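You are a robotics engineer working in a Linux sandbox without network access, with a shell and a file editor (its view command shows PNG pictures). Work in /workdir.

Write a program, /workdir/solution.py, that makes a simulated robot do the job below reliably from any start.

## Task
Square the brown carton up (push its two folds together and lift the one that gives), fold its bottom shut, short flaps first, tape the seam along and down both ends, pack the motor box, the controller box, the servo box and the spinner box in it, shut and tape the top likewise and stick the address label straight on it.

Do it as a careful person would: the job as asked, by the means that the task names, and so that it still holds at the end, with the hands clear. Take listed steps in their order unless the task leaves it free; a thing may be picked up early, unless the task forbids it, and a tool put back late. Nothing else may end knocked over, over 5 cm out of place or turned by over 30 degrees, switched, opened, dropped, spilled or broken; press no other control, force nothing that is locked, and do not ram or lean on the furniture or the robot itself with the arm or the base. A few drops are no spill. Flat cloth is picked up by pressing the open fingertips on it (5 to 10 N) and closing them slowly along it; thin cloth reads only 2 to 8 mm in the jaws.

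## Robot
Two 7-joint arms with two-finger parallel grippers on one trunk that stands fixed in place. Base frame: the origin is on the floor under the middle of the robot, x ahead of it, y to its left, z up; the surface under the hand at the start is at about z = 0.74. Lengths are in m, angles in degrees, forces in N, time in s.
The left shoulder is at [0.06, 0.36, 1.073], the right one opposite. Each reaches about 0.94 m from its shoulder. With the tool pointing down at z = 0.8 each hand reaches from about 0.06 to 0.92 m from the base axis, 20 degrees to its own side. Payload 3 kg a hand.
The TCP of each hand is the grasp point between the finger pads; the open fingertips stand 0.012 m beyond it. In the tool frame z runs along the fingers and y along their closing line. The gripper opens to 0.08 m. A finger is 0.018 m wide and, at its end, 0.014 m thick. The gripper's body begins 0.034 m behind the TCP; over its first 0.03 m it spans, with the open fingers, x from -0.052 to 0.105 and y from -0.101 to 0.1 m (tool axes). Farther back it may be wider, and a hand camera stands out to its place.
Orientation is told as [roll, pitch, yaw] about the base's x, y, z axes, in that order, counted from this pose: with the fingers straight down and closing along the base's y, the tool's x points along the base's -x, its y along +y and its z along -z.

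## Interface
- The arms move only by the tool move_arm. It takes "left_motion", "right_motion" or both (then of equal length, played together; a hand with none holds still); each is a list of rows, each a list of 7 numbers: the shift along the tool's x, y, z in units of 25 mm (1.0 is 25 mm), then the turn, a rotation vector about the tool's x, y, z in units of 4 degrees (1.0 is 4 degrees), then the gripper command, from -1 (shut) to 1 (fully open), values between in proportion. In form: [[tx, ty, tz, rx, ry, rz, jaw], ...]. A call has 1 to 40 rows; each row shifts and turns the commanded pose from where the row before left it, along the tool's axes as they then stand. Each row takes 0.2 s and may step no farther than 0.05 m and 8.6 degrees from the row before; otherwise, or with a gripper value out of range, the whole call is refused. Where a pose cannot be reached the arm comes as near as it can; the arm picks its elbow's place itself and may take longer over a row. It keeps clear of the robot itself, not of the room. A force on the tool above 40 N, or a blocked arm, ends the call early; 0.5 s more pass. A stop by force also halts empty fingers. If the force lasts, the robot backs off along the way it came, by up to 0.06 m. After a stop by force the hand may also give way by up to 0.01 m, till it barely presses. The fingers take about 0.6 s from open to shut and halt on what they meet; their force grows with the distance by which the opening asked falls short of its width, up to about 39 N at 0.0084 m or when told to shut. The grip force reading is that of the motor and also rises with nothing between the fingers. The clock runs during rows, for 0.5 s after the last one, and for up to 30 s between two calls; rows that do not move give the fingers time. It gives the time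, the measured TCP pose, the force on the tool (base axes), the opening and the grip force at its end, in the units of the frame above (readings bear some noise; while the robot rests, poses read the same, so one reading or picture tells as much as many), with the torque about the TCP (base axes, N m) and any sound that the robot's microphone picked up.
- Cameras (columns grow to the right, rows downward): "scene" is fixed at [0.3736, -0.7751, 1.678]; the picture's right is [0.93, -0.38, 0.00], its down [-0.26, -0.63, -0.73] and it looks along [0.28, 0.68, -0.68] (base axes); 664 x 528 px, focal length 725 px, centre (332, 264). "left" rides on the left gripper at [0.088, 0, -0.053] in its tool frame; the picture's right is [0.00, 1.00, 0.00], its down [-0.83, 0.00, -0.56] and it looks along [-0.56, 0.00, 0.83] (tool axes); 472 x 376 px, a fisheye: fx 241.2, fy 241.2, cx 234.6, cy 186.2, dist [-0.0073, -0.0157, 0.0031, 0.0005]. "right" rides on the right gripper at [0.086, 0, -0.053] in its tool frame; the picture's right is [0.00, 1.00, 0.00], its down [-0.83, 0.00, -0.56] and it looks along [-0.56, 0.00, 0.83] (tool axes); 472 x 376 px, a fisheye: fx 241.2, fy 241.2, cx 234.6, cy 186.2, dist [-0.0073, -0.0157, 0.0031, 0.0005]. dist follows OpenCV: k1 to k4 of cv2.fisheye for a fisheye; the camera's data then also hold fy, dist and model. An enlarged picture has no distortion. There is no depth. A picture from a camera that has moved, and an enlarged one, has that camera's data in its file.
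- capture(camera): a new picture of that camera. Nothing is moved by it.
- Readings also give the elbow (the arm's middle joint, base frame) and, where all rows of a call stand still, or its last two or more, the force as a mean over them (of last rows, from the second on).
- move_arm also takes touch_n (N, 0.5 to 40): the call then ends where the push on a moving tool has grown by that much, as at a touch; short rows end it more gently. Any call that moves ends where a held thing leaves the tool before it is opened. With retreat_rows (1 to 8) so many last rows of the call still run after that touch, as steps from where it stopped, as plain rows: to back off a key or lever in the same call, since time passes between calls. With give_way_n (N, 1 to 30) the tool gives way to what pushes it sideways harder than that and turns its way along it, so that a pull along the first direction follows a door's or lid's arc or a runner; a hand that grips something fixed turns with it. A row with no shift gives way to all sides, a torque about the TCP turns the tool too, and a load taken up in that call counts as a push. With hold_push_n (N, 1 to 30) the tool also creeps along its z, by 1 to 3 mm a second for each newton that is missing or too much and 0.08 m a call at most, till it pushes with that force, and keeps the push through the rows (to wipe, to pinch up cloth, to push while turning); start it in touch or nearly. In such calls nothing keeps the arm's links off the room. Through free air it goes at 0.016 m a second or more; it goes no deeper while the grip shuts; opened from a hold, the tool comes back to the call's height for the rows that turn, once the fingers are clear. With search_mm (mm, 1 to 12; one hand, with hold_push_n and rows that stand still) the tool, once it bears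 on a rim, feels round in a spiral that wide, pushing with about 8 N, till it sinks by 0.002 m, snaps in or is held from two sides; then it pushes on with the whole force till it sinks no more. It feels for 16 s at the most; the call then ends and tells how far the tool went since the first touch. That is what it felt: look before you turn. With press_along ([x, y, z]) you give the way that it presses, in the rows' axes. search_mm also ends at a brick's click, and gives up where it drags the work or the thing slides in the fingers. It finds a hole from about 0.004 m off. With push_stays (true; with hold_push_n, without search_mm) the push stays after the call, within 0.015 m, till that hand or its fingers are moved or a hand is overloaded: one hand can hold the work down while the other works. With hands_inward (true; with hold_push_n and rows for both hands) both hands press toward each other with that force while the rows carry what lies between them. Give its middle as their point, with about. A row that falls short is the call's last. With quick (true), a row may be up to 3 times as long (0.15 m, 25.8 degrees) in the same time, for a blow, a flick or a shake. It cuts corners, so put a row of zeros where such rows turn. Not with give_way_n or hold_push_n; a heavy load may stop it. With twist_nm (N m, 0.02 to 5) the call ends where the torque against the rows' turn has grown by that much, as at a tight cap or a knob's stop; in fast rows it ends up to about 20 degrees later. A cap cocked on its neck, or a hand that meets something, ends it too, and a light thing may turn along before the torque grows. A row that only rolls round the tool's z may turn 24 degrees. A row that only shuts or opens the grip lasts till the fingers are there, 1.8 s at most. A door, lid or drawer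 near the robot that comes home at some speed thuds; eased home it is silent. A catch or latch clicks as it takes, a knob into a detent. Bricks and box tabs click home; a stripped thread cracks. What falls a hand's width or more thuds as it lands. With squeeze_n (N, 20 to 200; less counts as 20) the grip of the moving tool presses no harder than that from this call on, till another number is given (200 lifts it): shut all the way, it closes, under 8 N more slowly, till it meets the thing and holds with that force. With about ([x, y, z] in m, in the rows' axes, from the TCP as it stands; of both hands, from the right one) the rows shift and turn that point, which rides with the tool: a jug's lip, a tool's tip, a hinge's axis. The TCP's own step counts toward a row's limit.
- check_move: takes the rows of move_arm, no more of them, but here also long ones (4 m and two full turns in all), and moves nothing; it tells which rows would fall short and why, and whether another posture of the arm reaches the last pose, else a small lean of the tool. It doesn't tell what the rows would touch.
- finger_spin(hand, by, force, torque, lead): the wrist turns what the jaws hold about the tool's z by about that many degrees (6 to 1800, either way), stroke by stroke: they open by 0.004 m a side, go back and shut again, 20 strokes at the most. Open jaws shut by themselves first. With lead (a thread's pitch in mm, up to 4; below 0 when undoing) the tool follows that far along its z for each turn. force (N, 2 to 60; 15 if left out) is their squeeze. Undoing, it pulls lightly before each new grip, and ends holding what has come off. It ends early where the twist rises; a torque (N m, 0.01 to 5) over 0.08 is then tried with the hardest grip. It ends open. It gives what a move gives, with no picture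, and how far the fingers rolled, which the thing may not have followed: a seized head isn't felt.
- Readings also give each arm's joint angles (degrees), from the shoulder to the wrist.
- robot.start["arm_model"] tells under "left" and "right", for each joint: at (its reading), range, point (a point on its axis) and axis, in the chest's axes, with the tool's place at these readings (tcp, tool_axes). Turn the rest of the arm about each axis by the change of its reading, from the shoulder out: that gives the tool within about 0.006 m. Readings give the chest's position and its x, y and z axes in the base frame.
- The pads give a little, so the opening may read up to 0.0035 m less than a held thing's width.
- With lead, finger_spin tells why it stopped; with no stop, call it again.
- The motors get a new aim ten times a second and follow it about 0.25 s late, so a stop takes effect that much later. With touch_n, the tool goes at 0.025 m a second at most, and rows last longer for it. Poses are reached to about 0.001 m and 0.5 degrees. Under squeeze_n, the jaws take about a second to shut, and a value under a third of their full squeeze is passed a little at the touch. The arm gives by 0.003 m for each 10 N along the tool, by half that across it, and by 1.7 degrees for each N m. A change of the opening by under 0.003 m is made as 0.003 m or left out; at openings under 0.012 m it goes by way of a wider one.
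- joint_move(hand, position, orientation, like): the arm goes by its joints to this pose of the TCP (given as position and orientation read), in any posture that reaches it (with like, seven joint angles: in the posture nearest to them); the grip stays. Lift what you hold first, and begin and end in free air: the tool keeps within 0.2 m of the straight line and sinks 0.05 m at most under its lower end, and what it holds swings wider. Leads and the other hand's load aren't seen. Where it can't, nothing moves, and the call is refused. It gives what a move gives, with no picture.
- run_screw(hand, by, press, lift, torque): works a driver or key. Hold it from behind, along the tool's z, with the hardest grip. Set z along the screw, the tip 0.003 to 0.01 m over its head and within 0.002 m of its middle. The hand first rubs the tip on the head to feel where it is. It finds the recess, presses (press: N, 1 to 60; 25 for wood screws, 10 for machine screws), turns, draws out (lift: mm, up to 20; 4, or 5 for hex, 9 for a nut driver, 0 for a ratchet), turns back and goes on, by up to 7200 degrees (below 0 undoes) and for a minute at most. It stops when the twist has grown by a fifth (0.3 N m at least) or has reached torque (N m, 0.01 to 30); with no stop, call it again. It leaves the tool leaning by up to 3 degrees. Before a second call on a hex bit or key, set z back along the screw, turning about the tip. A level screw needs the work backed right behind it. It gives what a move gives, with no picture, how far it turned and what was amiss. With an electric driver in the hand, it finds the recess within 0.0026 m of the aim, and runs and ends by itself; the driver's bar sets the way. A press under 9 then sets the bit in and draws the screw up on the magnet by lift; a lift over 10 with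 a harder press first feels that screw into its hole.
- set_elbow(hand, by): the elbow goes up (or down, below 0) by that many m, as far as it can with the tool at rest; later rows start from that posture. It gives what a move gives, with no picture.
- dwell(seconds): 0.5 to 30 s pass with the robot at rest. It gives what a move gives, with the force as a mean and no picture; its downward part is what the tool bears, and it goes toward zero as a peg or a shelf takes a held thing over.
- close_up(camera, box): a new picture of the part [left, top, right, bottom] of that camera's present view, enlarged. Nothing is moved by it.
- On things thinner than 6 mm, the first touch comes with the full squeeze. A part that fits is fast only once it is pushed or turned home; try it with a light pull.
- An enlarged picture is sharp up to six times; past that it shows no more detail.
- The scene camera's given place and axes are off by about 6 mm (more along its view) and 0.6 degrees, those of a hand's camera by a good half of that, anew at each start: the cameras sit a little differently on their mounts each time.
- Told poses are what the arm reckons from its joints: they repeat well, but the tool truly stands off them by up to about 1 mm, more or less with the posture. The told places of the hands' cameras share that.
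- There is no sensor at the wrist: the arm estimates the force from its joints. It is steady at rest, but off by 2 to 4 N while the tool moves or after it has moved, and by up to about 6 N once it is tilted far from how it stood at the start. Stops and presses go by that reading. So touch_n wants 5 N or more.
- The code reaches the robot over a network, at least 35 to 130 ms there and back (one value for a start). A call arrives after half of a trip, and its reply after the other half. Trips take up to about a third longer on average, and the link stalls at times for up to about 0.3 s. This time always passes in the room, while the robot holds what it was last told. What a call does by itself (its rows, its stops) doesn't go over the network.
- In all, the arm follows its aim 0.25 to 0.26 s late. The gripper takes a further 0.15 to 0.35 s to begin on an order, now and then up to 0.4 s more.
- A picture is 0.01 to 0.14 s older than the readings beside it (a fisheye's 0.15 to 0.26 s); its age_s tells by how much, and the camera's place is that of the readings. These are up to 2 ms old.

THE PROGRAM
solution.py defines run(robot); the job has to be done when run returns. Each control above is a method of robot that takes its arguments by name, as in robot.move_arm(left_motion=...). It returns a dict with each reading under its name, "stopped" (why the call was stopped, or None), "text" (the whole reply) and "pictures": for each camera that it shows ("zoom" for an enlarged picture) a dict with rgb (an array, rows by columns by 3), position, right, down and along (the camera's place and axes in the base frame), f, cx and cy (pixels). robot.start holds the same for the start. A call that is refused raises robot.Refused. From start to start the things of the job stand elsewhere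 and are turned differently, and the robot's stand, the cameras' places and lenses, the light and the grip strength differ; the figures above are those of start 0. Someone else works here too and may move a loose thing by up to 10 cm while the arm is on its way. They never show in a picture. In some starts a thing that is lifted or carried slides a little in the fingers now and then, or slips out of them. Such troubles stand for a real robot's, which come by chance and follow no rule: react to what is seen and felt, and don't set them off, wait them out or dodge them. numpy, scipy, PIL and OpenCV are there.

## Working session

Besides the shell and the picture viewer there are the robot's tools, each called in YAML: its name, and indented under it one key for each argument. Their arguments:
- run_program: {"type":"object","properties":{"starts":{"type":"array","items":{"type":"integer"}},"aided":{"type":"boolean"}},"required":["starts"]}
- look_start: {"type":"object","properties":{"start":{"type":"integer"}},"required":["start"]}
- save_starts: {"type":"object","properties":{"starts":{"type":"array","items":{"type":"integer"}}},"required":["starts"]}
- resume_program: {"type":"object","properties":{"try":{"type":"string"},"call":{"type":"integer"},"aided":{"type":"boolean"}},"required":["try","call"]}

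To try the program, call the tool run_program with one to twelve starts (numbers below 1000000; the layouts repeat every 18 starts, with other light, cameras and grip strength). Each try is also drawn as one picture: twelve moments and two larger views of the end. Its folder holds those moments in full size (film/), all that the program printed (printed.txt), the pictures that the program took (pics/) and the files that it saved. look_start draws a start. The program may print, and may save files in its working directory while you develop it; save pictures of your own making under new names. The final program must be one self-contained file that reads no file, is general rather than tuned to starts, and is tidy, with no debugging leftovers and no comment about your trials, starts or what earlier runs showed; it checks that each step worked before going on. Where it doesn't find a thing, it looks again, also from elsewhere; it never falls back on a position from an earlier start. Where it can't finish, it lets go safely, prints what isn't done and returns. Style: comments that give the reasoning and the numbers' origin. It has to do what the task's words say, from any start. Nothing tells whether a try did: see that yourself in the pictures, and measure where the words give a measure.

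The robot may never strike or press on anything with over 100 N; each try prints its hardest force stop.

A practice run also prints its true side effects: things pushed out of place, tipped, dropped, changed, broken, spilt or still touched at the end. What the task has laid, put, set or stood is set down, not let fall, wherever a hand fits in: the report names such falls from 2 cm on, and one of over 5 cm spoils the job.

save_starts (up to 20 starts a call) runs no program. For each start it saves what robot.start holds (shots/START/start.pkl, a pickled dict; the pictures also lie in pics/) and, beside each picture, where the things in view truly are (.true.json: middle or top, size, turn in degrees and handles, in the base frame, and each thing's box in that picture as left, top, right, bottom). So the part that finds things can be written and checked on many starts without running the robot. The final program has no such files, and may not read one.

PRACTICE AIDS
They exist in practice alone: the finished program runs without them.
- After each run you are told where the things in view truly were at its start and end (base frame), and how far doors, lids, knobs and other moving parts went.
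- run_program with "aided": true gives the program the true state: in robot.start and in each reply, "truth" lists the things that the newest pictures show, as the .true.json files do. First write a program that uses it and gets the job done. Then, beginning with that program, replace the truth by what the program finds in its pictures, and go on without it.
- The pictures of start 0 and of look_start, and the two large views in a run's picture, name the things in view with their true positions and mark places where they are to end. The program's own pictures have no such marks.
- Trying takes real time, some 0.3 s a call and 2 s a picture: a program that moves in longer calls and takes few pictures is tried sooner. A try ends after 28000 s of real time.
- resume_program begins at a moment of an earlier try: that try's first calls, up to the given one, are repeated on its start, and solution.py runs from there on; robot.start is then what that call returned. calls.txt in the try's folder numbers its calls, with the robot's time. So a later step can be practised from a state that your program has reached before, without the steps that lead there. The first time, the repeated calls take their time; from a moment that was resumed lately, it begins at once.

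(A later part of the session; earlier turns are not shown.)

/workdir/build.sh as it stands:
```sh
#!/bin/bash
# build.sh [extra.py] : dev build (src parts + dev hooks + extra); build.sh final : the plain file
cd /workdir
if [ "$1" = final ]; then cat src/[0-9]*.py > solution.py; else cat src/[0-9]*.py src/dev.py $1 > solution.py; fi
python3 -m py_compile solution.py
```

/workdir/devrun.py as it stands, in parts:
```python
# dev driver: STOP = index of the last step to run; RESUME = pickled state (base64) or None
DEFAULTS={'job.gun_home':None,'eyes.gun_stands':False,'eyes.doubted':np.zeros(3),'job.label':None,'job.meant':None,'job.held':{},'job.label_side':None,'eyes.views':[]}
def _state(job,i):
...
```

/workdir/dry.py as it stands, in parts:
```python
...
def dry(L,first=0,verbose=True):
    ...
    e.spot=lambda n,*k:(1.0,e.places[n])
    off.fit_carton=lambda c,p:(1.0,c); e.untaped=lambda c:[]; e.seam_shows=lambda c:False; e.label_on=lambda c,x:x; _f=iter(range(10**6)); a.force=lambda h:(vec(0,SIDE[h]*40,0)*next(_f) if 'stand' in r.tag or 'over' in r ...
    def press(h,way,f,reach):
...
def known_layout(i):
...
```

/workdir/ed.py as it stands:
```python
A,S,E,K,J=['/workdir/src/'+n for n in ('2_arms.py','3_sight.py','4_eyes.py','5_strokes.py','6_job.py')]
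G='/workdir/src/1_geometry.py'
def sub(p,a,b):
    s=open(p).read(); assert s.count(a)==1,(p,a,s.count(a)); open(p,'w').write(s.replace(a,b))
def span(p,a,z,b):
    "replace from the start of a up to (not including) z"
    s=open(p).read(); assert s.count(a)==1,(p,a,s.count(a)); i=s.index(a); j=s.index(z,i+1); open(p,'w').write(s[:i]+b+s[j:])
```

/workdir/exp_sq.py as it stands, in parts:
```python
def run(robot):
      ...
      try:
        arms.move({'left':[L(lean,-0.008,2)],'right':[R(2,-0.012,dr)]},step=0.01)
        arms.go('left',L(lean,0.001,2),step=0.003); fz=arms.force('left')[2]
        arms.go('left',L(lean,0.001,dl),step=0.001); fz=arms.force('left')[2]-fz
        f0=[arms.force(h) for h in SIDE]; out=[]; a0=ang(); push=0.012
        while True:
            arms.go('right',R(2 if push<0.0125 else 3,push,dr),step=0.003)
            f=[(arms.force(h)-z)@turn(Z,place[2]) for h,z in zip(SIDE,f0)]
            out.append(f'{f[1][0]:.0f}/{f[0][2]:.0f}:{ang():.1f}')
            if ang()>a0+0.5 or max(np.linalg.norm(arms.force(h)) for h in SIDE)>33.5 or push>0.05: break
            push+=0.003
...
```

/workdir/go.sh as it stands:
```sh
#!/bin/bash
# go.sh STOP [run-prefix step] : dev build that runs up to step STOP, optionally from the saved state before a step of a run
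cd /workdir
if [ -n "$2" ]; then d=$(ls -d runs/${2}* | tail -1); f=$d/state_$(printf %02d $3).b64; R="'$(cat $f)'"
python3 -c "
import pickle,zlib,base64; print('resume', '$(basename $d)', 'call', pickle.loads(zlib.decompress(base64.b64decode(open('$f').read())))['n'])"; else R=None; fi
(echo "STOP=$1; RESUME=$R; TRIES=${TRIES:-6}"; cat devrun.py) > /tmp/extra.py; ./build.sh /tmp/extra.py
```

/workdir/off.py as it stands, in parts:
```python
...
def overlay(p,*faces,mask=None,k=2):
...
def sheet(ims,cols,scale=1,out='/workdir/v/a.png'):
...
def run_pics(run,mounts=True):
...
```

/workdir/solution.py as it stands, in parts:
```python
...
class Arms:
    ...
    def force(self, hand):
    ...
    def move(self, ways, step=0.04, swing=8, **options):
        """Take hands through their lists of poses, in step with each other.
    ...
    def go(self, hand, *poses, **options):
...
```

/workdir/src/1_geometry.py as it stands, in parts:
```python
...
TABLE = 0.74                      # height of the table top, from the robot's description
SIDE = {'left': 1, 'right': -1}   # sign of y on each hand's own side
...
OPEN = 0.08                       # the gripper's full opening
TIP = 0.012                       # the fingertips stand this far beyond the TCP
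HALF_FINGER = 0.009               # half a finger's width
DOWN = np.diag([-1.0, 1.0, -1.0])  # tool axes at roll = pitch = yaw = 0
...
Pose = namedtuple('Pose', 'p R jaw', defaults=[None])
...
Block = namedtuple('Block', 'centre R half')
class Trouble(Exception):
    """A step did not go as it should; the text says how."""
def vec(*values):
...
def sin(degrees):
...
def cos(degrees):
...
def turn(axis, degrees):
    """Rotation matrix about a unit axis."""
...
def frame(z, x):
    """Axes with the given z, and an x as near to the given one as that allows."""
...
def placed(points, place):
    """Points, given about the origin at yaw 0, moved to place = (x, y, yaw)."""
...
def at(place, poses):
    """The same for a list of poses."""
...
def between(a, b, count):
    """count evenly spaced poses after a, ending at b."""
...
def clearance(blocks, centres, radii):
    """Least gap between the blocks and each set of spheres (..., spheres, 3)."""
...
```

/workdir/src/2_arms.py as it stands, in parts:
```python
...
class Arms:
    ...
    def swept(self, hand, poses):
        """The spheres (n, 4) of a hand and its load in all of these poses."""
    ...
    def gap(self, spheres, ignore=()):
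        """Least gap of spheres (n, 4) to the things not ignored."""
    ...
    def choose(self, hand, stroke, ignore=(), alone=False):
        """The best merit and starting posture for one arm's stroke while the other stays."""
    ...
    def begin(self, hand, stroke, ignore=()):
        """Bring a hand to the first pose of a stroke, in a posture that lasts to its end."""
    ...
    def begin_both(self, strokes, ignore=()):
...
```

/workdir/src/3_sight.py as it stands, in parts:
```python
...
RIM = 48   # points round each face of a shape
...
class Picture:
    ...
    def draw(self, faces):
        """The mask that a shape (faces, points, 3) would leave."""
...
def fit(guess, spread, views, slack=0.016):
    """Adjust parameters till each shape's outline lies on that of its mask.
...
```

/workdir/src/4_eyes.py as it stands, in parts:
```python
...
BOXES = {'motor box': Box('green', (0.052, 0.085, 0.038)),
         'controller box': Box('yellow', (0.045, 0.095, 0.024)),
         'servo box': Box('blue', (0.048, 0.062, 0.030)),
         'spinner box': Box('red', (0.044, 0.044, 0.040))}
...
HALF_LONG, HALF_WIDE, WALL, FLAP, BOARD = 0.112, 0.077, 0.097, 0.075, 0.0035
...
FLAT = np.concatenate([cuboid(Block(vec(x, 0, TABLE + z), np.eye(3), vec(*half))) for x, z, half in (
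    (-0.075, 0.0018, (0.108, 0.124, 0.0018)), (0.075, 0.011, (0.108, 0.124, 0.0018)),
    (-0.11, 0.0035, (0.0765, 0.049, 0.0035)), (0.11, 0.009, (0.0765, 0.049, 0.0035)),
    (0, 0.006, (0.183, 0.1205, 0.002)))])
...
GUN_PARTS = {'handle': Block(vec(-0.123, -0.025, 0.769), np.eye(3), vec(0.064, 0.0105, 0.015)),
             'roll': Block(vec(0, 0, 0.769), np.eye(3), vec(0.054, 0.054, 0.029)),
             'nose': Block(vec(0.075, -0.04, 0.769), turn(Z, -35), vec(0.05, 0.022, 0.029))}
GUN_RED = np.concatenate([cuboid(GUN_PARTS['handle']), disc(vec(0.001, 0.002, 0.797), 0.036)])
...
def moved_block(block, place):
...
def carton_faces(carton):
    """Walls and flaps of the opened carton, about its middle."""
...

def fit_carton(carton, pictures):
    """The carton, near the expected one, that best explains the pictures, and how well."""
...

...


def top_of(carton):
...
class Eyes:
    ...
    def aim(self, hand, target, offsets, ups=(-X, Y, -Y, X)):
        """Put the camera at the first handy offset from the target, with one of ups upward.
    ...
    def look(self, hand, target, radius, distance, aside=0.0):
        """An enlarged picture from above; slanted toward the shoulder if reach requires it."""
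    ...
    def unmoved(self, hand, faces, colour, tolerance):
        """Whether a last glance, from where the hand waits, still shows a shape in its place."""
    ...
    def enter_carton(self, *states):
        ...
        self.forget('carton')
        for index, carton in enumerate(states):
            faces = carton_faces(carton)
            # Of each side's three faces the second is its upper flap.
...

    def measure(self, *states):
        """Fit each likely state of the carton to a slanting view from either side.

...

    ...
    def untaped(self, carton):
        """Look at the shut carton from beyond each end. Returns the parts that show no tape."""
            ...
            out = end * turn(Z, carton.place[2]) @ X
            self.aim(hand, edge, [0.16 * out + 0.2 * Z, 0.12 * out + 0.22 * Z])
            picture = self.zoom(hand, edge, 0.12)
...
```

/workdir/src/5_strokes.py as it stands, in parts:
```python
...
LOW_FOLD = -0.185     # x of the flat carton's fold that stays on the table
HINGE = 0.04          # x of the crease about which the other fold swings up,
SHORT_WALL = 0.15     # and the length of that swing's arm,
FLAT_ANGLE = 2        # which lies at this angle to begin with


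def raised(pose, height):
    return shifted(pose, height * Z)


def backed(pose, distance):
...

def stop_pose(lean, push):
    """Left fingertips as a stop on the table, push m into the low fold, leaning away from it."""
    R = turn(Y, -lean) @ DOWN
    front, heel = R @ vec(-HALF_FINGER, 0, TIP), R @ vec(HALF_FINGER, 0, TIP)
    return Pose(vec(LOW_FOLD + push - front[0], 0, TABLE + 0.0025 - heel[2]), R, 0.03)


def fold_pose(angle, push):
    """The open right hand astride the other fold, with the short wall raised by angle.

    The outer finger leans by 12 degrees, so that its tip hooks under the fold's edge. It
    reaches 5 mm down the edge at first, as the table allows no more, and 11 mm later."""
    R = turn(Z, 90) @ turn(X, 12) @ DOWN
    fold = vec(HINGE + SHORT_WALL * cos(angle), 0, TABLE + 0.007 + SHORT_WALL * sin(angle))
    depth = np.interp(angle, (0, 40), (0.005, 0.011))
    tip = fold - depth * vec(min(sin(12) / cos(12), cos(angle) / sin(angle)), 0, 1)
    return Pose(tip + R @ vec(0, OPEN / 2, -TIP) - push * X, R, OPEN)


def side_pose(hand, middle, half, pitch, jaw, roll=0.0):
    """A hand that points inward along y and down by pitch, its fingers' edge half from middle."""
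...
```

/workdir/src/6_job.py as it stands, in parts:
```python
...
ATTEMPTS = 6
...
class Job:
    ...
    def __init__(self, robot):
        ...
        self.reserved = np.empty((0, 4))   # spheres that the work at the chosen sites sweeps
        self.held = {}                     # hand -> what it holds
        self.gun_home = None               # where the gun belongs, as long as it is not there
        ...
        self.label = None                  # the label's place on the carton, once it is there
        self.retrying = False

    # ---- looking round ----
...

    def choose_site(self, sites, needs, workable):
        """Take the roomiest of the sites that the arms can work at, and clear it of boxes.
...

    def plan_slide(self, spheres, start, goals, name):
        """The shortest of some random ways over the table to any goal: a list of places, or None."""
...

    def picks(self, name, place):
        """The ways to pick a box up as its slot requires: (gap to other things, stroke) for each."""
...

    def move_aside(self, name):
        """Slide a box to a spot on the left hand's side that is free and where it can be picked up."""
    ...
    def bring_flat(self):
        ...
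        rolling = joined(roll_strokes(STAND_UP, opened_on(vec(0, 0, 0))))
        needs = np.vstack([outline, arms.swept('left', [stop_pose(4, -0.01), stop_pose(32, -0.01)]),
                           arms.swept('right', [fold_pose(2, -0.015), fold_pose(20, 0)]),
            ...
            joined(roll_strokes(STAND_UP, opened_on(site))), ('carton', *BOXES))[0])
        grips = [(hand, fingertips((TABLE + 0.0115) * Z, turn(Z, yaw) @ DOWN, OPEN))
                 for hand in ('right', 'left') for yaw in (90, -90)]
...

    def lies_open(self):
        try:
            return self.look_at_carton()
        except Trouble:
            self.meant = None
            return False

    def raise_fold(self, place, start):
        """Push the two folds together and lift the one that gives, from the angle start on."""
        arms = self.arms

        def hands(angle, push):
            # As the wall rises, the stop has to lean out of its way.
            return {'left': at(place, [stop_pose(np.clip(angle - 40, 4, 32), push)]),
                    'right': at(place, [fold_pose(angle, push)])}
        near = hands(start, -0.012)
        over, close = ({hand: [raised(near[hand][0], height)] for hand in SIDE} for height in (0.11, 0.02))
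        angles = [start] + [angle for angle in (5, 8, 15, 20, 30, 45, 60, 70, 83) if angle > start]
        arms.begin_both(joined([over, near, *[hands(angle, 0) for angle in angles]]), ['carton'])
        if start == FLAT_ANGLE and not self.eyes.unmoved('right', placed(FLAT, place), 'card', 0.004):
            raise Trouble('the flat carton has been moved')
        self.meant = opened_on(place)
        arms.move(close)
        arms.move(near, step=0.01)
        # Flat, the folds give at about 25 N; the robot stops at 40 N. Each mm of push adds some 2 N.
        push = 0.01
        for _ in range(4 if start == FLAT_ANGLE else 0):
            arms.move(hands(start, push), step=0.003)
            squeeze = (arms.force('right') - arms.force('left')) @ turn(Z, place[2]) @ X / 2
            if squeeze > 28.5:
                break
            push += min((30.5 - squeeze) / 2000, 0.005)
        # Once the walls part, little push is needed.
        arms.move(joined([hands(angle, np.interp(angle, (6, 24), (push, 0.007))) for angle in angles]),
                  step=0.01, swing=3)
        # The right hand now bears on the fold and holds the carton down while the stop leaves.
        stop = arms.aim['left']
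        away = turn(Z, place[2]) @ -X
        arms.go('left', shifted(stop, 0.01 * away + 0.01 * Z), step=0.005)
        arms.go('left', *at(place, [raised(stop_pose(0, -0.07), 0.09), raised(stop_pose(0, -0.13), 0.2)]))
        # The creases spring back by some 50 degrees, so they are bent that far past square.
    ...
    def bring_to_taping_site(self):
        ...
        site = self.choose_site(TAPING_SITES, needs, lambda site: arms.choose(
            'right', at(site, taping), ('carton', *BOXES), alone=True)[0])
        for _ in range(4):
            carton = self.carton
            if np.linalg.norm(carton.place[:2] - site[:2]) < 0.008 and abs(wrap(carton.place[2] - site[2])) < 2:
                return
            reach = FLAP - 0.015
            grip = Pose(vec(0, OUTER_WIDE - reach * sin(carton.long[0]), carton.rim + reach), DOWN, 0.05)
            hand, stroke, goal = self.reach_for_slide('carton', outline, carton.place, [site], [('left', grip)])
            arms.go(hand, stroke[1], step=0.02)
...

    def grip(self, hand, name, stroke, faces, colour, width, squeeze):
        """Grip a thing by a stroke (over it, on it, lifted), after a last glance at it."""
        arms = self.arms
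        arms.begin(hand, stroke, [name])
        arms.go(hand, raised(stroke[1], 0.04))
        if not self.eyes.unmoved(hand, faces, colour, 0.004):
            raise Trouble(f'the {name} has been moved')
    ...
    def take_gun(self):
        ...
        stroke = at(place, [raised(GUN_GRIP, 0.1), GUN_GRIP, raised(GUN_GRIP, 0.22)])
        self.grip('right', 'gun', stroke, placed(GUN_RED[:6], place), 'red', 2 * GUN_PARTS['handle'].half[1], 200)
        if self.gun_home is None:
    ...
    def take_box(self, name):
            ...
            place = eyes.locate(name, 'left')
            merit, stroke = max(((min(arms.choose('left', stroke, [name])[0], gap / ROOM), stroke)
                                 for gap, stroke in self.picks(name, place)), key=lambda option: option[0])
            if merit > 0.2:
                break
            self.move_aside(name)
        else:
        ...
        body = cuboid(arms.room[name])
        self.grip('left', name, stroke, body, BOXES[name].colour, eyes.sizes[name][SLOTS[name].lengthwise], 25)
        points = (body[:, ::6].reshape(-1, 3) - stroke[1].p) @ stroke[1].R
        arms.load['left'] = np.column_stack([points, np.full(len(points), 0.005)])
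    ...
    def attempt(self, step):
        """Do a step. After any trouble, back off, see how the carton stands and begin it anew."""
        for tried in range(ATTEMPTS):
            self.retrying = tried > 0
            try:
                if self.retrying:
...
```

```bash
cd /workdir && python3 - <<'E'
s=open('exp_sq.py').read()
a=s.index("        arms.move({'left':[L(lean,-0.008,2)]"); b=s.index("        f0=[")
s=s[:a]+'''        arms.move({'left':[L(4,-0.015,0.5)],'right':[R(2,-0.012,dr)]},step=0.01)
        arms.go('left',L(4,0.001,0.5),step=0.004); arms.go('left',L(4,-0.003,0.5),L(lean,-0.003,0.5),step=0.004); fz=arms.force('left')[2]
        arms.go('left',L(lean,-0.003,dl),step=0.001); fz=arms.force('left')[2]-fz
'''+s[b:]
s=s.replace("push=0.012","push=0.014").replace("push<0.0125","push<0.0145").replace("push>0.05","push>0.04").replace("arms.go('left',L(lean,0.001,2),step=0.003)\n      if","arms.go('left',L(lean,-0.015,1),step=0.005)\n      if")
s=s.replace("out.append(f'{f[1][0]:.0f}/{f[0][2]:.0f}:{ang():.1f}')","out=[f'{f[1][0]:.0f}/{f[0][2]:.0f}:{ang():.1f} p{push*1000:.0f}']")
open('exp_sq.py','w').write(s)
E
./go.sh 20 068_start3 1; (echo "PLACE=vec(0.421,-0.13,-85.629); GRID=[(l,dr) for dr in (1.5,0,3,1.5,0) for l in ((12,-3),(8,-3),(4,0),(8,-1.5),(16,-3))]"; cat exp_sq.py) >> solution.py
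```

```text
resume 068_start3 call 67
```

resume_program:
  try: "068_start3"
  call: 107
  aided: true

```text
start 3: the program crashed; ended at 198 s after 42 calls; force stops 1, the hardest at 40 N; side effects: parcel back is still touched; parcel left is still touched; picture: runs/074_start3/film.png
truly, at the start (base frame, m): motor box middle [0.65, 0.242, 0.759], turned -59.0 degrees; brown carton inside top [0.594, 0.047, 0.818], turned -119.0 degrees; controller box middle [0.481, 0.228, 0.752], turned 159.0 degrees; servo box middle [0.716, 0.462, 0.755], turned -64.0 degrees; spinner box middle [0.671, 0.333, 0.76], turned 46.0 degrees; address label middle [0.84, 0.385, 0.815], turned -94.0 degrees; brown carton back bottom flap middle [0.483, -0.063, 0.751], turned to 0.0 degrees (shut 90.0, open 0.0); brown carton right bottom flap middle [0.47, -0.096, 0.744], turned to -0.0 degrees (shut 90.0, open 0.0); brown carton back wall middle [0.559, -0.105, 0.751], turned to 178.0 degrees (shut 90.0, open 0.0); brown carton right wall middle [0.542, -0.136, 0.744], turned to 2.0 degrees (shut 90.0, open 0.0); brown carton left bottom flap middle [0.575, 0.097, 0.748], turned to 0.0 degrees (shut 90.0, open 0.0); brown carton front bottom flap middle [0.555, 0.068, 0.742], turned to 0.0 degrees (shut 90.0, open 0.0); brown carton back top flap middle [0.635, -0.146, 0.751], turned to 0.0 degrees (shut 90.0, open 0.0); brown carton right top flap middle [0.615, -0.175, 0.744], turned to -0.0 degrees (shut 90.0, open 0.0); brown carton left wall middle [0.648, 0.058, 0.748], turned to 2.0 degrees (shut 90.0, open 0.0); brown carton front top flap middle [0.707, -0.014, 0.742], turned to 0.0 degrees (shut 90.0, open 0.0)
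truly, at the end (base frame, m): brown carton middle [0.418, -0.05, 0.742], turned -86.0 degrees; motor box middle [0.65, 0.242, 0.759], turned -59.0 degrees; brown carton inside top [0.376, -0.053, 0.819], turned -86.0 degrees; controller box middle [0.481, 0.228, 0.752], turned 159.0 degrees; servo box middle [0.716, 0.462, 0.755], turned -64.0 degrees; spinner box middle [0.671, 0.333, 0.76], turned 46.0 degrees; address label middle [0.84, 0.385, 0.815], turned -94.0 degrees; brown carton back wall middle [0.429, -0.199, 0.751], turned to 178.0 degrees (shut 90.0, open 0.0); brown carton left wall middle [0.415, -0.015, 0.749], turned to 2.0 degrees (shut 90.0, open 0.0); brown carton back bottom flap middle [0.343, -0.206, 0.752], turned to 0.0 degrees (shut 90.0, open 0.0); brown carton back top flap middle [0.515, -0.193, 0.751], turned to 0.0 degrees (shut 90.0, open 0.0); brown carton left bottom flap middle [0.333, -0.021, 0.749], turned to 0.0 degrees (shut 90.0, open 0.0); brown carton left top flap middle [0.497, -0.009, 0.749], turned to 0.0 degrees (shut 90.0, open 0.0); brown carton front bottom flap middle [0.332, -0.057, 0.742], turned to 0.1 degrees (shut 90.0, open 0.0); brown carton front top flap middle [0.504, -0.043, 0.742], turned to 0.0 degrees (shut 90.0, open 0.0); red tape gun middle [0.647, -0.374, 0.769], turned -8.0 degrees
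truly, parts that move: brown carton back bottom flap turns from 90 (shut) to 0 (open) degrees: 0 at the start, 0 to 0 on the way, 0 at the end; brown carton right bottom flap turns from 90 (shut) to 0 (open) degrees: -0 at the start, -0 to -0 on the way, -0 at the end; brown carton back wall turns from 90 (shut) to 0 (open) degrees: 178 at the start, 176.7 to 178 on the way, 178 at the end; brown carton right wall turns from 90 (shut) to 0 (open) degrees: 2 at the start, 2 to 2 on the way, 2 at the end; brown carton left bottom flap turns from 90 (shut) to 0 (open) degrees: 0 at the start, 0 to 0 on the way, 0 at the end; brown carton front bottom flap turns from 90 (shut) to 0 (open) degrees: 0 at the start, 0 to 0.1 on the way, 0.1 at the end; brown carton back top flap turns from 90 (shut) to 0 (open) degrees: 0 at the start, 0 to 0 on the way, 0 at the end; brown carton right top flap turns from 90 (shut) to 0 (open) degrees: -0 at the start, -0 to -0 on the way, -0 at the end
Traceback (most recent call last):
  File "solution.py", line 2435, in run
    arms.go('right',R(2,-0.012,dr),step=0.01); arms.go('left',L(lean,-0.015,1),step=0.005)
    ~~~~~~~^^^^^^^^^^^^^^^^^^^^^^^^^^^^^^^^^^
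  File "solution.py", line 302, in go
    return self.move({hand: poses}, **options)
           ~~~~~~~~~^^^^^^^^^^^^^^^^^^^^^^^^^^
  File "solution.py", line 298, in move
    raise Trouble(why)
<run_path>.Trouble: stopped in row 2 (left hand): the force on the tool passed its limit at 40 N (the readings are from after the stop); the commanded pose is now the measured one
```

```bash
cd /workdir && grep '^R ' runs/074_start3/log.txt | cut -c1-100
```

```text
R 12 -3 1.5 table 3 2.0 18/5:3.3 p20
R 8 -3 1.5 table 7 2.0 14/-1:3.2 p17
R 4 0 1.5 table 0 2.0 18/4:3.2 p23
R 8 -1.5 1.5 table 0 2.0 11/1:2.9 p17
R 16 -3 1.5 table 3 2.0 13/-0:2.9 p17
```

```bash
cd /workdir && python3 - <<'E'
from ed import *
span(K,'def stop_pose','def side_pose','''def stop_pose(lean, push):
    """Left fingertips as a stop just above the table, push m into the low fold, leaning away from it."""
    R = turn(Y, -lean) @ DOWN
    front, heel = R @ vec(-HALF_FINGER, 0, TIP), R @ vec(HALF_FINGER, 0, TIP)
    return Pose(vec(LOW_FOLD + push - front[0], 0, TABLE + 0.002 - heel[2]), R, 0.03)


def fold_pose(angle, push, hook=HOOKS[0]):
    """The open right hand astride the other fold, with the short wall raised by angle.

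    The outer finger leans by 12 degrees, so that its tip bites into the fold's edge. It
    reaches hook m down the edge at first, and 11 mm later."""
    R = turn(Z, 90) @ turn(X, 12) @ DOWN
    fold = vec(HINGE + SHORT_WALL * cos(angle), 0, TABLE + 0.007 + SHORT_WALL * sin(angle))
    depth = np.interp(angle, (3, 40), (hook, 0.011))
    tip = fold - depth * vec(min(sin(12) / cos(12), cos(angle) / sin(angle)), 0, 1)
    return Pose(tip + R @ vec(0, OPEN / 2, -TIP) - push * X, R, OPEN)


''')
sub(K,'''FLAT_ANGLE = 2        # which lies at this angle to begin with
''','''FLAT_ANGLE = 2        # which lies at this angle to begin with
# A push on the flat carton opens it by a lever of only 3 mm, and only if both fingertips meet
# the folds between their two layers. The left one does so at this lean. The right one does so
# one board's thickness down the edge; later attempts try a little lower and higher.
STOP_LEAN, HOOKS = 8, (0.0035, 0.0047, 0.0023)
''')
sub(J,"stop_pose(4, -0.01)","stop_pose(STOP_LEAN, -0.01)")
span(J,'    def lies_open(self):','        # The right hand now bears on the fold','''    def lies_open(self):
        with suppress(Trouble):
            if self.look_at_carton().shear < 65:
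                return True
        self.carton = self.meant = None
        return False

    def raise_fold(self, place, start):
        """Push the two folds together and lift the one that gives, from the angle start on."""
        arms = self.arms

        def hands(angle, push):
            # As the wall rises, the stop has to lean out of its way.
            return {'left': at(place, [stop_pose(np.clip(angle - 40, STOP_LEAN, 32), push)]),
                    'right': at(place, [fold_pose(angle, push, HOOKS[self.tried % len(HOOKS)])])}

        def squeeze():
            return (arms.force('right') - arms.force('left')) @ turn(Z, place[2]) @ X / 2
        near = hands(start, -0.012)
        over, close = ({hand: [raised(near[hand][0], height)] for hand in SIDE} for height in (0.11, 0.012))
        angles = [start] + [angle for angle in (30, 45, 60, 70, 83) if angle > start]
        arms.begin_both(joined([over, near, *[hands(angle, 0) for angle in angles]]), ['carton'])
        if start == FLAT_ANGLE and not self.eyes.unmoved('right', placed(FLAT, place), 'card', 0.004):
            raise Trouble('the flat carton has been moved')
        self.meant = opened_on(place)
        arms.move(close)
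        arms.move(near, step=0.004)
        if start == FLAT_ANGLE:
            # The folds give at 12 to 25 N; the robot stops at 40 N. Each mm of push adds some 2.5 N.
            push = 0.01
            arms.move(hands(start, push), step=0.003)
            while squeeze() < 27 and push < 0.025:
                push += min((30 - squeeze()) / 2500, 0.005)
                arms.move(hands(start, push), step=0.003)
            # Once the walls part, little push is needed. If the squeeze stays, they have not parted.
            rising = [hands(angle, np.interp(angle, (6, 24), (push, 0.007))) for angle in (5, 8, 15, 20, 26)]
            arms.move(joined(rising), step=0.01, swing=3)
            print('squeeze', squeeze(), push)
            if squeeze() > 19:
                arms.move(joined([*rising[::-1], hands(start, push), near]), step=0.006)
                self.meant = None
                raise Trouble('the folds do not give')
            angles = angles[1:]
        arms.move(joined([hands(angle, 0.007) for angle in angles]), step=0.01, swing=3)
''')
s=open(J).read()
s=s.replace("        self.retrying = False\n","        self.tried = 0                     # how often the present step has failed\n").replace("        for tried in range(ATTEMPTS):\n            self.retrying = tried > 0\n","        for self.tried in range(ATTEMPTS):\n").replace("self.retrying","self.tried")
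s=s.replace("        if not self.tried or self.eyes.untaped(self.carton):","        if not self.tried or min(self.carton.long) < 80 or self.eyes.untaped(self.carton):")
open(J,'w').write(s)
sub(E,'''            self.aim(hand, edge, [0.16 * out + 0.2 * Z, 0.12 * out + 0.22 * Z])''','''            self.aim(hand, edge, [turn(Z, -aside) @ out * far + high * Z
                                  for aside in (0, 25, 45) for far, high in ((0.16, 0.2), (0.12, 0.22))])''')
E
grep -n "tried" src/6_job.py | cut -c1-130; sed -i "s/DEFAULTS={/DEFAULTS={'job.tried':0,/" devrun.py
cat > t6.py <<'E'
from off import *
S=run_pics('068_start5'); s=[x for x in S if x['tag']=='tape the bottom']
print([x['n'] for x in s][:6])
p=s[1]['pic']; faces=placed(GUN_RED[:6],vec(0.762,-0.432,7.776)); middle=faces.mean((0,1))
mask=p.mask('red',np.linalg.norm(middle-p.position))
shape=lambda x: placed(faces - middle * vec(1, 1, 0), (*middle[:2] + x[:2], x[2]))
x=fit([0,0,0],(0.01,0.01,3),[(p,mask,shape)]); d=p.draw(shape(x))&p.seen; print(x,(d&mask).sum()/d.sum())
sheet([overlay(p,faces,mask=mask,k=1),overlay(p,shape(x),mask=mask,k=1)],2)
E
python3 t6.py; sed -n '/^def fit/,/^def search/p' src/3_sight.py
```

```text
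78:    """The steps of the job. Each begins by looking, so that it can be tried again."""
90:        self.tried = 0                     # how often the present step has failed
275:                    'right': at(place, [fold_pose(angle, push, HOOKS[self.tried % len(HOOKS)])])}
370:        if not self.tried or tape_is_up():
526:        if not self.tried or min(self.carton.long) < 80 or self.eyes.untaped(self.carton):
676:            if self.tried and self.label_is_on():
703:        if self.tried and not self.label_is_on():
762:        for self.tried in range(ATTEMPTS):
764:                if self.tried:
[216, 222, 226, 229, 232, 235]
[ 0.0052  0.0006 -0.194 ] 0.9943476696983711
def fit(guess, spread, views, slack=0.016):
    """Adjust parameters till each shape's outline lies on that of its mask.

    views holds (picture, mask, function from parameters to faces); spread says how far each
    parameter may be off. Points farther than slack from the mask's outline count less, and
    slack shrinks to 2 mm, so that hidden or merged parts end up with no say."""
    guess, spread = np.array(guess, float), np.array(spread, float)
    found = [outline_at(mask) for _, mask, _ in views]
    x = guess.copy()
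    for scale in np.maximum(slack * 0.75 ** np.arange(14), 0.002):
        rows, misses = [np.eye(len(x))], [(x - guess) / spread]
        for (picture, _, shape), observed in zip(views, found):
            faces = shape(x)
            uv = picture.project(faces)
            depth, outward = outline_at(picture.draw(faces))(uv)
            miss, slope = observed(uv)
            # Points count that are on the shape's outline, in view, and face as the mask's edge.
            seen = sample(cv2.erode(picture.seen.astype(np.uint8), np.ones((5, 5))), uv) > 0.99
            use = (depth > -1.5) & seen & ((outward * slope).sum(-1) > 0.2)
            if not use.any():
                continue
            metres = np.linalg.norm(faces[use] - picture.position, axis=1) / picture.f
            miss = miss[use] * metres
            moved = np.array([picture.project(shape(x + d)[use]) - uv[use]
                              for d in np.diag(spread) / 1000]) * 1000
            # A mask may be a little too fat or thin all round; that must not shift the fit.
            if scale < 0.004:
                miss -= np.clip(np.median(miss), -0.001, 0.001)
            weight = 1 / (1 + (miss / scale) ** 2) / (2 * scale)
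            rows.append((moved * slope[use]).sum(-1).T * (metres * weight)[:, None])
            misses.append(miss * weight)
        x -= spread * np.linalg.lstsq(np.vstack(rows), np.concatenate(misses), rcond=None)[0]
    return x


# ---- shapes, as arrays (faces, points round each face, 3) ----

def quads(corners):
    """Faces from their corners (faces, 4, 3). Points keep off the corners, which blur."""
    corners = np.asarray(corners, float)
    t = np.linspace(0.02, 0.98, RIM // 4)[:, None]
    sides = corners[:, :, None] * (1 - t) + np.roll(corners, -1, 1)[:, :, None] * t
    return sides.reshape(-1, RIM, 3)


UNIT_CUBE = quads([np.roll([[a, b, end] for a, b in ((-1, -1), (1, -1), (1, 1), (-1, 1))], axis, 1)
                   for axis in range(3) for end in (-1, 1)])


def cuboid(block):
    return block.centre + (UNIT_CUBE * block.half) @ block.R.T


def disc(centre, radius):
    angles = np.linspace(0, 360, RIM, endpoint=False)
    return (centre + radius * np.column_stack([cos(angles), sin(angles), 0 * angles]))[None]


def search(pictures, colour, shapes, near):
```

View /workdir/v/a.png

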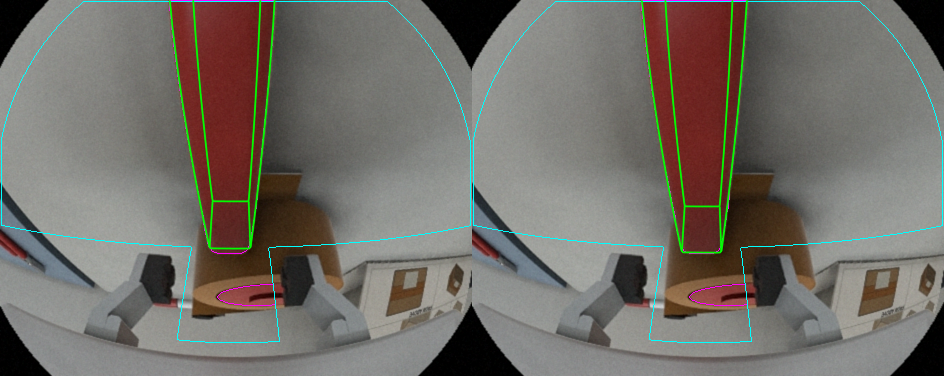

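```bash
cd /workdir && python3 - <<'E'
from ed import *
sub(J,'''    def grip(self, hand, name, stroke, faces, colour, width, squeeze):
        """Grip a thing by a stroke (over it, on it, lifted), after a last glance at it."""
        arms = self.arms
        arms.begin(hand, stroke, [name])
        arms.go(hand, raised(stroke[1], 0.04))
        if not self.eyes.unmoved(hand, faces, colour, 0.004):''','''    def grip(self, hand, name, stroke, faces, colour, width, squeeze, tolerance):
        """Grip a thing by a stroke (over it, on it, lifted), after a last glance at it."""
        arms = self.arms
        arms.begin(hand, stroke, [name])
        arms.go(hand, raised(stroke[1], 0.04))
        if not self.eyes.unmoved(hand, faces, colour, tolerance):''')
sub(J,'''        self.grip('right', 'gun', stroke, placed(GUN_RED[:6], place), 'red', 2 * GUN_PARTS['handle'].half[1], 200)''','''        # The glance sees the handle end on, which tells its place along itself to 5 mm only.
        self.grip('right', 'gun', stroke, placed(GUN_RED[:6], place), 'red',
                  width=2 * GUN_PARTS['handle'].half[1], squeeze=200, tolerance=0.009)''')
sub(J,'''        self.grip('left', name, stroke, body, BOXES[name].colour, eyes.sizes[name][SLOTS[name].lengthwise], 25)''','''        self.grip('left', name, stroke, body, BOXES[name].colour,
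                  width=eyes.sizes[name][SLOTS[name].lengthwise], squeeze=25, tolerance=0.004)''')
s=open('dry.py').read()
s=s.replace("e.untaped=lambda c:[]; ","off.shows_tape=lambda *k:True; ").replace("e.label_on=lambda c,x:x;","e.label_on=lambda c,x:(e.look('left',placed(x+top_of(c)*Z,c.place),0.11,0.24),x)[1];")
s=s.replace("if 'stand' in r.tag or 'over' in r.tag else vec(0,0,0))","if 'stand' in r.tag or 'over' in r.tag else vec(0,0,0))")
open('dry.py','w').write(s)
E
./go.sh 20; tail -22 dry.py; (timeout 500 python3 dry.py 3 5 10 & timeout 500 python3 dry.py 1 2 4; wait) 2>&1 | cut -c1-260
```

```text
        else: r.held=0.022 if 'tape' in what else 0.002
        for k in range(3):
            try: step(); break
            except Trouble as tr: notes.append(f'[{i}] {tr}')
        else: return False,notes,r.worst
        if verbose: print(i,what,r.n,f'{time.time()-t:.1f}s',r.worst)
    return True,notes,r.worst
def known_layout(i):
    T=layout(i)
    for f in glob.glob('runs/*/known0.pkl'):
        if int(f.split('start')[1].split('/')[0])%18==i: T.update(pickle.load(open(f,'rb')))
    P={n:true_place(T,n) for n in('flat','gun','label',*BOXES)}
    if any(v is None for v in P.values()): return None
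    wall=0.55
    for f in glob.glob('runs/*/log.txt'):
        if int(f.split('start')[1].split('/')[0])%18==i:
            for l in open(f):
                if l.startswith('wall'): wall=float(l.split()[1])
    return dict(places=P,wall=wall,leaf=T['leaflet']['centre'] if 'leaflet' in T else (0.93,-0.03))
if __name__=='__main__':
    for i in map(int,sys.argv[1:]):
        L=known_layout(i); print(i,L and dry(L,verbose=len(sys.argv)==2),flush=True)
3 (True, ['[  0.42  -0.13 -84.  ]', '[ 0.59 -0.01 -3.  ]'], (np.float64(0.008), 'arms tape the top'))
1 (True, ['[  0.44  -0.15 -96.  ]', 'aside servo box', '[ 0.59  0.   -2.  ]', 'aside servo box'], (np.float64(0.008), 'arms tape the top'))
2 (True, ['[  0.44  -0.11 -96.  ]', '[ 0.6  0.  -2. ]'], (np.float64(0.008), 'arms tape the top'))
5 (True, ['[  0.44  -0.15 -90.  ]', '[ 0.61  0.   -2.  ]', 'aside motor box', 'aside spinner box'], (np.float64(0.008), 'arms tape the top'))
4 (True, ['[  0.44  -0.15 -90.  ]', '[ 0.61  0.   -2.  ]'], (np.float64(0.008), 'arms tape the top'))
10 (False, ['[  0.44  -0.07 -96.  ]', '[ 0.61  0.   -2.  ]', 'aside motor box', 'aside servo box', '[11] there is no free way to slide the servo box', 'aside servo box', '[11] there is no free way to slide the servo box', 'aside servo box', '[11] there is no f
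```

```bash
cd /workdir && cat > t7.py <<'E'
from dry import *
import dry as D
L=known_layout(10); print({k:v.round(3) for k,v in L['places'].items()},L['wall'],L['leaf'])
def patch(job,r):
    _rs=job.reach_for_slide
    def rs(name,outline,start,goals,grips):
        try: return _rs(name,outline,start,goals,grips)
        except Trouble:
            a=job.arms
            print(name,start,'picks',[round(g,3) for g,_ in job.picks(name,start)],[round(a.choose('left',s,[name])[0],2) for _,s in job.picks(name,start)],'goals',np.round(goals,2)[:,:2].tolist())
            print({k:round(float(clearance([b],spheres_at(start,outline)[:,:3],outline[:,3])),3) for k,b in a.room.items() if not k.startswith(('gun','right'))})
            print([round(a.gap(a.swept(h,between(*at(start,[backed(g,0.09),g]),4)),('table',name)),3) for h,g in grips]); raise SystemExit
    job.reach_for_slide=rs
off.dry_patch=patch
dry(L,verbose=False)
E
python3 t7.py | cut -c1-600
```

```text
{'flat': array([   0.564,   -0.016, -176.   ]), 'gun': array([ 0.665, -0.296, -2.   ]), 'label': array([0.86 , 0.276, 2.   ]), 'motor box': array([   0.611,    0.221, -107.   ]), 'controller box': array([ 0.599,  0.335, 40.   ]), 'servo box': array([   0.8  ,    0.154, -154.   ]), 'spinner box': array([0.782, 0.277, 1.   ])} 0.536 [0.943, -0.129, 0.873]
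servo box [   0.8      0.154 -154.   ] picks [-0.004, -0.007] [-1.0, np.float64(0.21)] goals [[0.67, 0.27], [0.67, 0.24], [0.67, 0.29], [0.65, 0.27], [0.65, 0.29], [0.67, 0.32]]
{'table': 0.015, 'mast': 0.77, 'left column': 0.64, 'left wall': 0.344, 'feeder': 0.051, 'label': 0.08, 'servo box': -0.015, 'spinner box': 0.063, 'leaflet': 0.047, 'far wall': 0.196, 'carton 0 0': 0.075, 'carton 0 1': 0.11, 'carton 0 2': 0.291, 'carton 0 3': 0.111, 'carton 0 4': 0.226}
[0.02, -0.02, -0.018, -0.018, -0.01, -0.001, -0.006, 0.007, -0.001, -0.004, -0.019, -0.016, -0.018, -0.023, -0.018, -0.022, -0.013, -0.022, -0.019, -0.024, -0.036, -0.04, -0.04]
```

```bash
cd /workdir && python3 - <<'E'
from ed import *
span(E,'''        for index, carton in enumerate(states):
            faces = carton_faces(carton)''','    def measure(self','''        for index, block in enumerate(block for carton in states for block in carton_blocks(carton)):
            self.arms.room[f'carton {index}'] = block

''')
sub(E,'''def fit_carton(carton, pictures):''','''def carton_blocks(carton):
    """Blocks round the opened carton's body and each of its upper flaps."""
    faces = carton_faces(carton)
    # Of each side's three faces the second is its upper flap.
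    parts = [(np.delete(faces, np.s_[1::3], 0), np.eye(3))]
    parts += [(flap, frame(flap[RIM // 4 - 1] - flap[0], flap[RIM // 2] - flap[0]))
              for flap in faces[1::3]]
    blocks = []
    for points, R in parts:
        local = points.reshape(-1, 3) @ R
        low, high = local.min(0) - BOARD / 2, local.max(0) + BOARD / 2
        blocks.append(moved_block(Block(R @ (low + high) / 2, R, (high - low) / 2), carton.place))
    return blocks


def fit_carton(carton, pictures):''')
span(J,'    def picks(self, name, place):','    def move_aside','''    def picks(self, name, place, ignore=()):
        """The ways to pick a box up as its slot requires: (gap to other things, stroke) for each."""
        slot, (width, length, height) = SLOTS[name], self.eyes.sizes[name]
        grip = box_pose(slot, TABLE, height, min((length if slot.lengthwise else width) + 0.02, OPEN))
        others = self.arms.blocks(('table', name, *ignore)) + self.planned
        picks = []
        for quarter in range(4):
            if width == length or quarter % 2 == slot.lengthwise:
                stroke = at(place + vec(0, 0, 90 * quarter), [raised(grip, 0.08), grip, raised(grip, 0.15)])
                spheres = self.arms.swept('left', between(*stroke[1:], 5) + stroke[1:2])
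                picks.append((clearance(others, spheres[:, :3], spheres[:, 3]), stroke))
        return picks

    def best_pick(self, name, place, ignore=()):
        """The handiest of those strokes, or None if the arm can make none of them."""
        merit, stroke = max(((min(self.arms.choose('left', stroke, [name], alone=True)[0], gap / ROOM), stroke)
                             for gap, stroke in self.picks(name, place, ignore)), key=lambda option: option[0])
        return stroke if merit > 0.2 else None

''')
sub(J,'''            merit, stroke = max(((min(arms.choose('left', stroke, [name])[0], gap / ROOM), stroke)
                                 for gap, stroke in self.picks(name, place)), key=lambda option: option[0])
            if merit > 0.2:
                break
''','''            if stroke := self.best_pick(name, place):
                break
''')
sub(J,'''        self.held = {}                     #''','''        self.planned = []                  # blocks of the carton as it will stand to be packed
        self.held = {}                     #''')
span(J,'    def choose_site(self','    def plan_slide','''    def boxes_in_way(self, spheres):
        return [name for name in BOXES
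                if clearance([self.arms.room[name]], spheres[:, :3], spheres[:, 3]) < ROOM]

    def choose_site(self, sites, needs, workable):
        """Reserve the roomiest of the sites that the arms can work at.

        needs holds the spheres that the work sweeps, about the origin. Only boxes may lie there."""
        def gap(site):
            return self.arms.gap(spheres_at(site, needs), ('table', 'carton', *BOXES))

        def worth(site):
            return (min(gap(site), 2 * ROOM) - ROOM / 2 * len(self.boxes_in_way(spheres_at(site, needs)))
                    - 0.03 * np.linalg.norm((site - sites[0]) * vec(2, 1, 0.004)))
        for site in sorted(sites, key=worth, reverse=True)[:20]:
            if gap(site) > 0 and workable(site) > 0.25:
                self.reserved = spheres_at(site, needs)
                return site
        raise Trouble('there is no room to work on the carton')

''')
sub(J,'''        grips = [(hand, fingertips((TABLE + 0.0115) * Z''','''        for name in self.boxes_in_way(self.reserved):
            self.move_aside(name)
        grips = [(hand, fingertips((TABLE + 0.0115) * Z''')
sub(J,'''            'right', at(site, taping), ('carton', *BOXES), alone=True)[0])
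''','''            'right', at(site, taping), ('carton', *BOXES), alone=True)[0])
        # A box that the hand could not get at beside the carton is moved while there is still room.
        self.planned = carton_blocks(upright._replace(place=site))
        for name in BOXES:
            if (name in self.boxes_in_way(self.reserved)
                    or not self.best_pick(name, self.eyes.places[name], ('carton', *BOXES))):
                self.move_aside(name)
''')
E
sed -i "s/DEFAULTS={/DEFAULTS={'job.planned':[],/" devrun.py; ./go.sh 20;  (timeout 500 python3 dry.py 10 0 8 & timeout 500 python3 dry.py 14 15 5; wait) 2>&1 | cut -c1-260
```

```text
14 (True, ['[  0.44  -0.15 -90.  ]', '[ 0.59 -0.01 -3.  ]'], (np.float64(0.008), 'arms tape the top'))
10 (True, ['[  0.44  -0.07 -96.  ]', '[ 0.61  0.   -2.  ]', 'aside motor box', 'aside servo box'], (np.float64(0.006), 'left-label in pack the spinner box'))
15 (True, ['[  0.44  -0.15 -90.  ]', '[ 0.6  -0.03 -6.  ]', 'aside motor box'], (np.float64(0.008), 'arms tape the top'))
0 (True, ['[  0.44  -0.15 -96.  ]', '[ 0.61  0.   -2.  ]', 'aside servo box', 'aside spinner box'], (np.float64(0.006), 'left-label in pack the servo box'))
5 (True, ['[  0.44  -0.15 -90.  ]', '[ 0.61  0.   -2.  ]', 'aside motor box', 'aside spinner box'], (np.float64(0.008), 'arms tape the top'))
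8 (True, ['[  0.42  -0.07 -96.  ]', '[ 0.6  0.  -2. ]', 'aside motor box', 'aside spinner box'], (np.float64(0.005), 'left-feeder in pack the spinner box'))
```

run_program:
  starts: [5,3]
  aided: true

```text
start 5: the program ran to its end; ended at 1217 s after 820 calls; force stops 0; side effects: none; picture: runs/075_start5/film.png
truly, at the start (base frame, m): brown carton middle [0.598, -0.01, 0.742], turned -94.0 degrees; motor box middle [0.652, 0.223, 0.759], turned -98.0 degrees; brown carton inside top [0.556, -0.007, 0.818], turned -94.0 degrees; controller box middle [0.585, 0.351, 0.752], turned 89.0 degrees; servo box middle [0.74, 0.32, 0.755], turned -107.0 degrees; spinner box middle [0.901, 0.407, 0.76], turned -39.0 degrees; address label middle [0.865, 0.241, 0.815], turned -90.0 degrees; brown carton back wall middle [0.586, -0.16, 0.751], turned to 178.0 degrees (shut 90.0, open 0.0); brown carton back bottom flap middle [0.5, -0.153, 0.751], turned to 0.0 degrees (shut 90.0, open 0.0); brown carton right wall middle [0.584, -0.195, 0.744], turned to 2.0 degrees (shut 90.0, open 0.0); brown carton right bottom flap middle [0.502, -0.189, 0.744], turned to -0.0 degrees (shut 90.0, open 0.0); brown carton back top flap middle [0.673, -0.166, 0.751], turned to 0.0 degrees (shut 90.0, open 0.0); brown carton right top flap middle [0.666, -0.201, 0.744], turned to -0.0 degrees (shut 90.0, open 0.0); brown carton front bottom flap middle [0.512, -0.004, 0.742], turned to 0.0 degrees (shut 90.0, open 0.0); brown carton left wall middle [0.6, 0.025, 0.748], turned to 2.0 degrees (shut 90.0, open 0.0); brown carton front top flap middle [0.684, -0.017, 0.742], turned to 0.0 degrees (shut 90.0, open 0.0)
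truly, at the end (base frame, m): brown carton middle [0.62, -0.068, 0.79], turned -179.0 degrees; address label middle [0.619, 0.051, 0.84], turned -89.0 degrees; brown carton back top flap middle [0.611, 0.047, 0.838], turned to 90.4 degrees (shut 90.0, open 0.0); brown carton back wall middle [0.611, 0.086, 0.79], turned to 92.6 degrees (shut 90.0, open 0.0); brown carton right top flap middle [0.541, 0.009, 0.829], turned to 97.8 degrees (shut 90.0, open 0.0); brown carton front top flap middle [0.619, -0.03, 0.838], turned to 90.4 degrees (shut 90.0, open 0.0)
truly, parts that move: brown carton back wall turns from 90 (shut) to 0 (open) degrees: 178 at the start, 45 to 178 on the way, 92.6 at the end; brown carton back bottom flap turns from 90 (shut) to 0 (open) degrees: 0 at the start, -0.2 to 90.5 on the way, 90 at the end; brown carton right wall turns from 90 (shut) to 0 (open) degrees: 2 at the start, 2 to 135 on the way, 87.4 at the end; brown carton right bottom flap turns from 90 (shut) to 0 (open) degrees: -0 at the start, -0 to 169.3 on the way, 94.3 at the end; brown carton back top flap turns from 90 (shut) to 0 (open) degrees: 0 at the start, -137.5 to 90.5 on the way, 90.4 at the end; brown carton right top flap turns from 90 (shut) to 0 (open) degrees: -0 at the start, -0 to 168.6 on the way, 97.8 at the end; brown carton front bottom flap turns from 90 (shut) to 0 (open) degrees: 0 at the start, 0 to 90.6 on the way, 90 at the end; brown carton left wall turns from 90 (shut) to 0 (open) degrees: 2 at the start, 2 to 135 on the way, 87.4 at the end

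start 3: the program ran to its end; ended at 951 s after 650 calls; force stops 3, the hardest at 40 N; side effects: none; picture: runs/075_start3/film.png
truly, at the start (base frame, m): motor box middle [0.65, 0.242, 0.759], turned -59.0 degrees; brown carton inside top [0.594, 0.047, 0.818], turned -119.0 degrees; controller box middle [0.481, 0.228, 0.752], turned 159.0 degrees; servo box middle [0.716, 0.462, 0.755], turned -64.0 degrees; spinner box middle [0.671, 0.333, 0.76], turned 46.0 degrees; address label middle [0.84, 0.385, 0.815], turned -94.0 degrees; brown carton back bottom flap middle [0.483, -0.063, 0.751], turned to 0.0 degrees (shut 90.0, open 0.0); brown carton right bottom flap middle [0.47, -0.096, 0.744], turned to -0.0 degrees (shut 90.0, open 0.0); brown carton back wall middle [0.559, -0.105, 0.751], turned to 178.0 degrees (shut 90.0, open 0.0); brown carton right wall middle [0.542, -0.136, 0.744], turned to 2.0 degrees (shut 90.0, open 0.0); brown carton left bottom flap middle [0.575, 0.097, 0.748], turned to 0.0 degrees (shut 90.0, open 0.0); brown carton front bottom flap middle [0.555, 0.068, 0.742], turned to 0.0 degrees (shut 90.0, open 0.0); brown carton back top flap middle [0.635, -0.146, 0.751], turned to 0.0 degrees (shut 90.0, open 0.0); brown carton right top flap middle [0.615, -0.175, 0.744], turned to -0.0 degrees (shut 90.0, open 0.0); brown carton left wall middle [0.648, 0.058, 0.748], turned to 2.0 degrees (shut 90.0, open 0.0); brown carton front top flap middle [0.707, -0.014, 0.742], turned to 0.0 degrees (shut 90.0, open 0.0)
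truly, at the end (base frame, m): brown carton middle [0.673, -0.062, 0.79], turned -175.0 degrees; motor box middle [0.662, 0.046, 0.763], turned 5.0 degrees; brown carton inside top [0.666, 0.014, 0.748], turned -175.0 degrees; controller box middle [0.662, 0.041, 0.794], turned 5.0 degrees; servo box middle [0.668, -0.037, 0.759], turned 95.0 degrees; spinner box middle [0.667, -0.035, 0.794], turned -175.0 degrees; address label middle [0.84, 0.385, 0.815], turned -94.0 degrees; brown carton back top flap middle [0.65, 0.127, 0.848], turned to -75.6 degrees (shut 90.0, open 0.0); red tape gun middle [0.649, -0.373, 0.769], turned -8.0 degrees; brown carton front top flap middle [0.676, -0.099, 0.848], turned to -75.1 degrees (shut 90.0, open 0.0); brown carton right top flap middle [0.552, 0.003, 0.872], turned to -0.0 degrees (shut 90.0, open 0.0); brown carton back wall middle [0.654, 0.09, 0.79], turned to 92.0 degrees (shut 90.0, open 0.0)
truly, parts that move: brown carton back bottom flap turns from 90 (shut) to 0 (open) degrees: 0 at the start, -0.2 to 90.8 on the way, 90.3 at the end; brown carton right bottom flap turns from 90 (shut) to 0 (open) degrees: -0 at the start, -0 to 172 on the way, 97.1 at the end; brown carton back wall turns from 90 (shut) to 0 (open) degrees: 178 at the start, 45 to 178 on the way, 92 at the end; brown carton right wall turns from 90 (shut) to 0 (open) degrees: 2 at the start, 2 to 135 on the way, 88 at the end; brown carton left bottom flap turns from 90 (shut) to 0 (open) degrees: 0 at the start, 0 to 172 on the way, 96.6 at the end; brown carton front bottom flap turns from 90 (shut) to 0 (open) degrees: 0 at the start, 0 to 90.8 on the way, 90.4 at the end; brown carton back top flap turns from 90 (shut) to 0 (open) degrees: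 0 at the start, -136.9 to 2.6 on the way, -75.6 at the end; brown carton right top flap turns from 90 (shut) to 0 (open) degrees: -0 at the start, -0 to -0 on the way, -0 at the end
```

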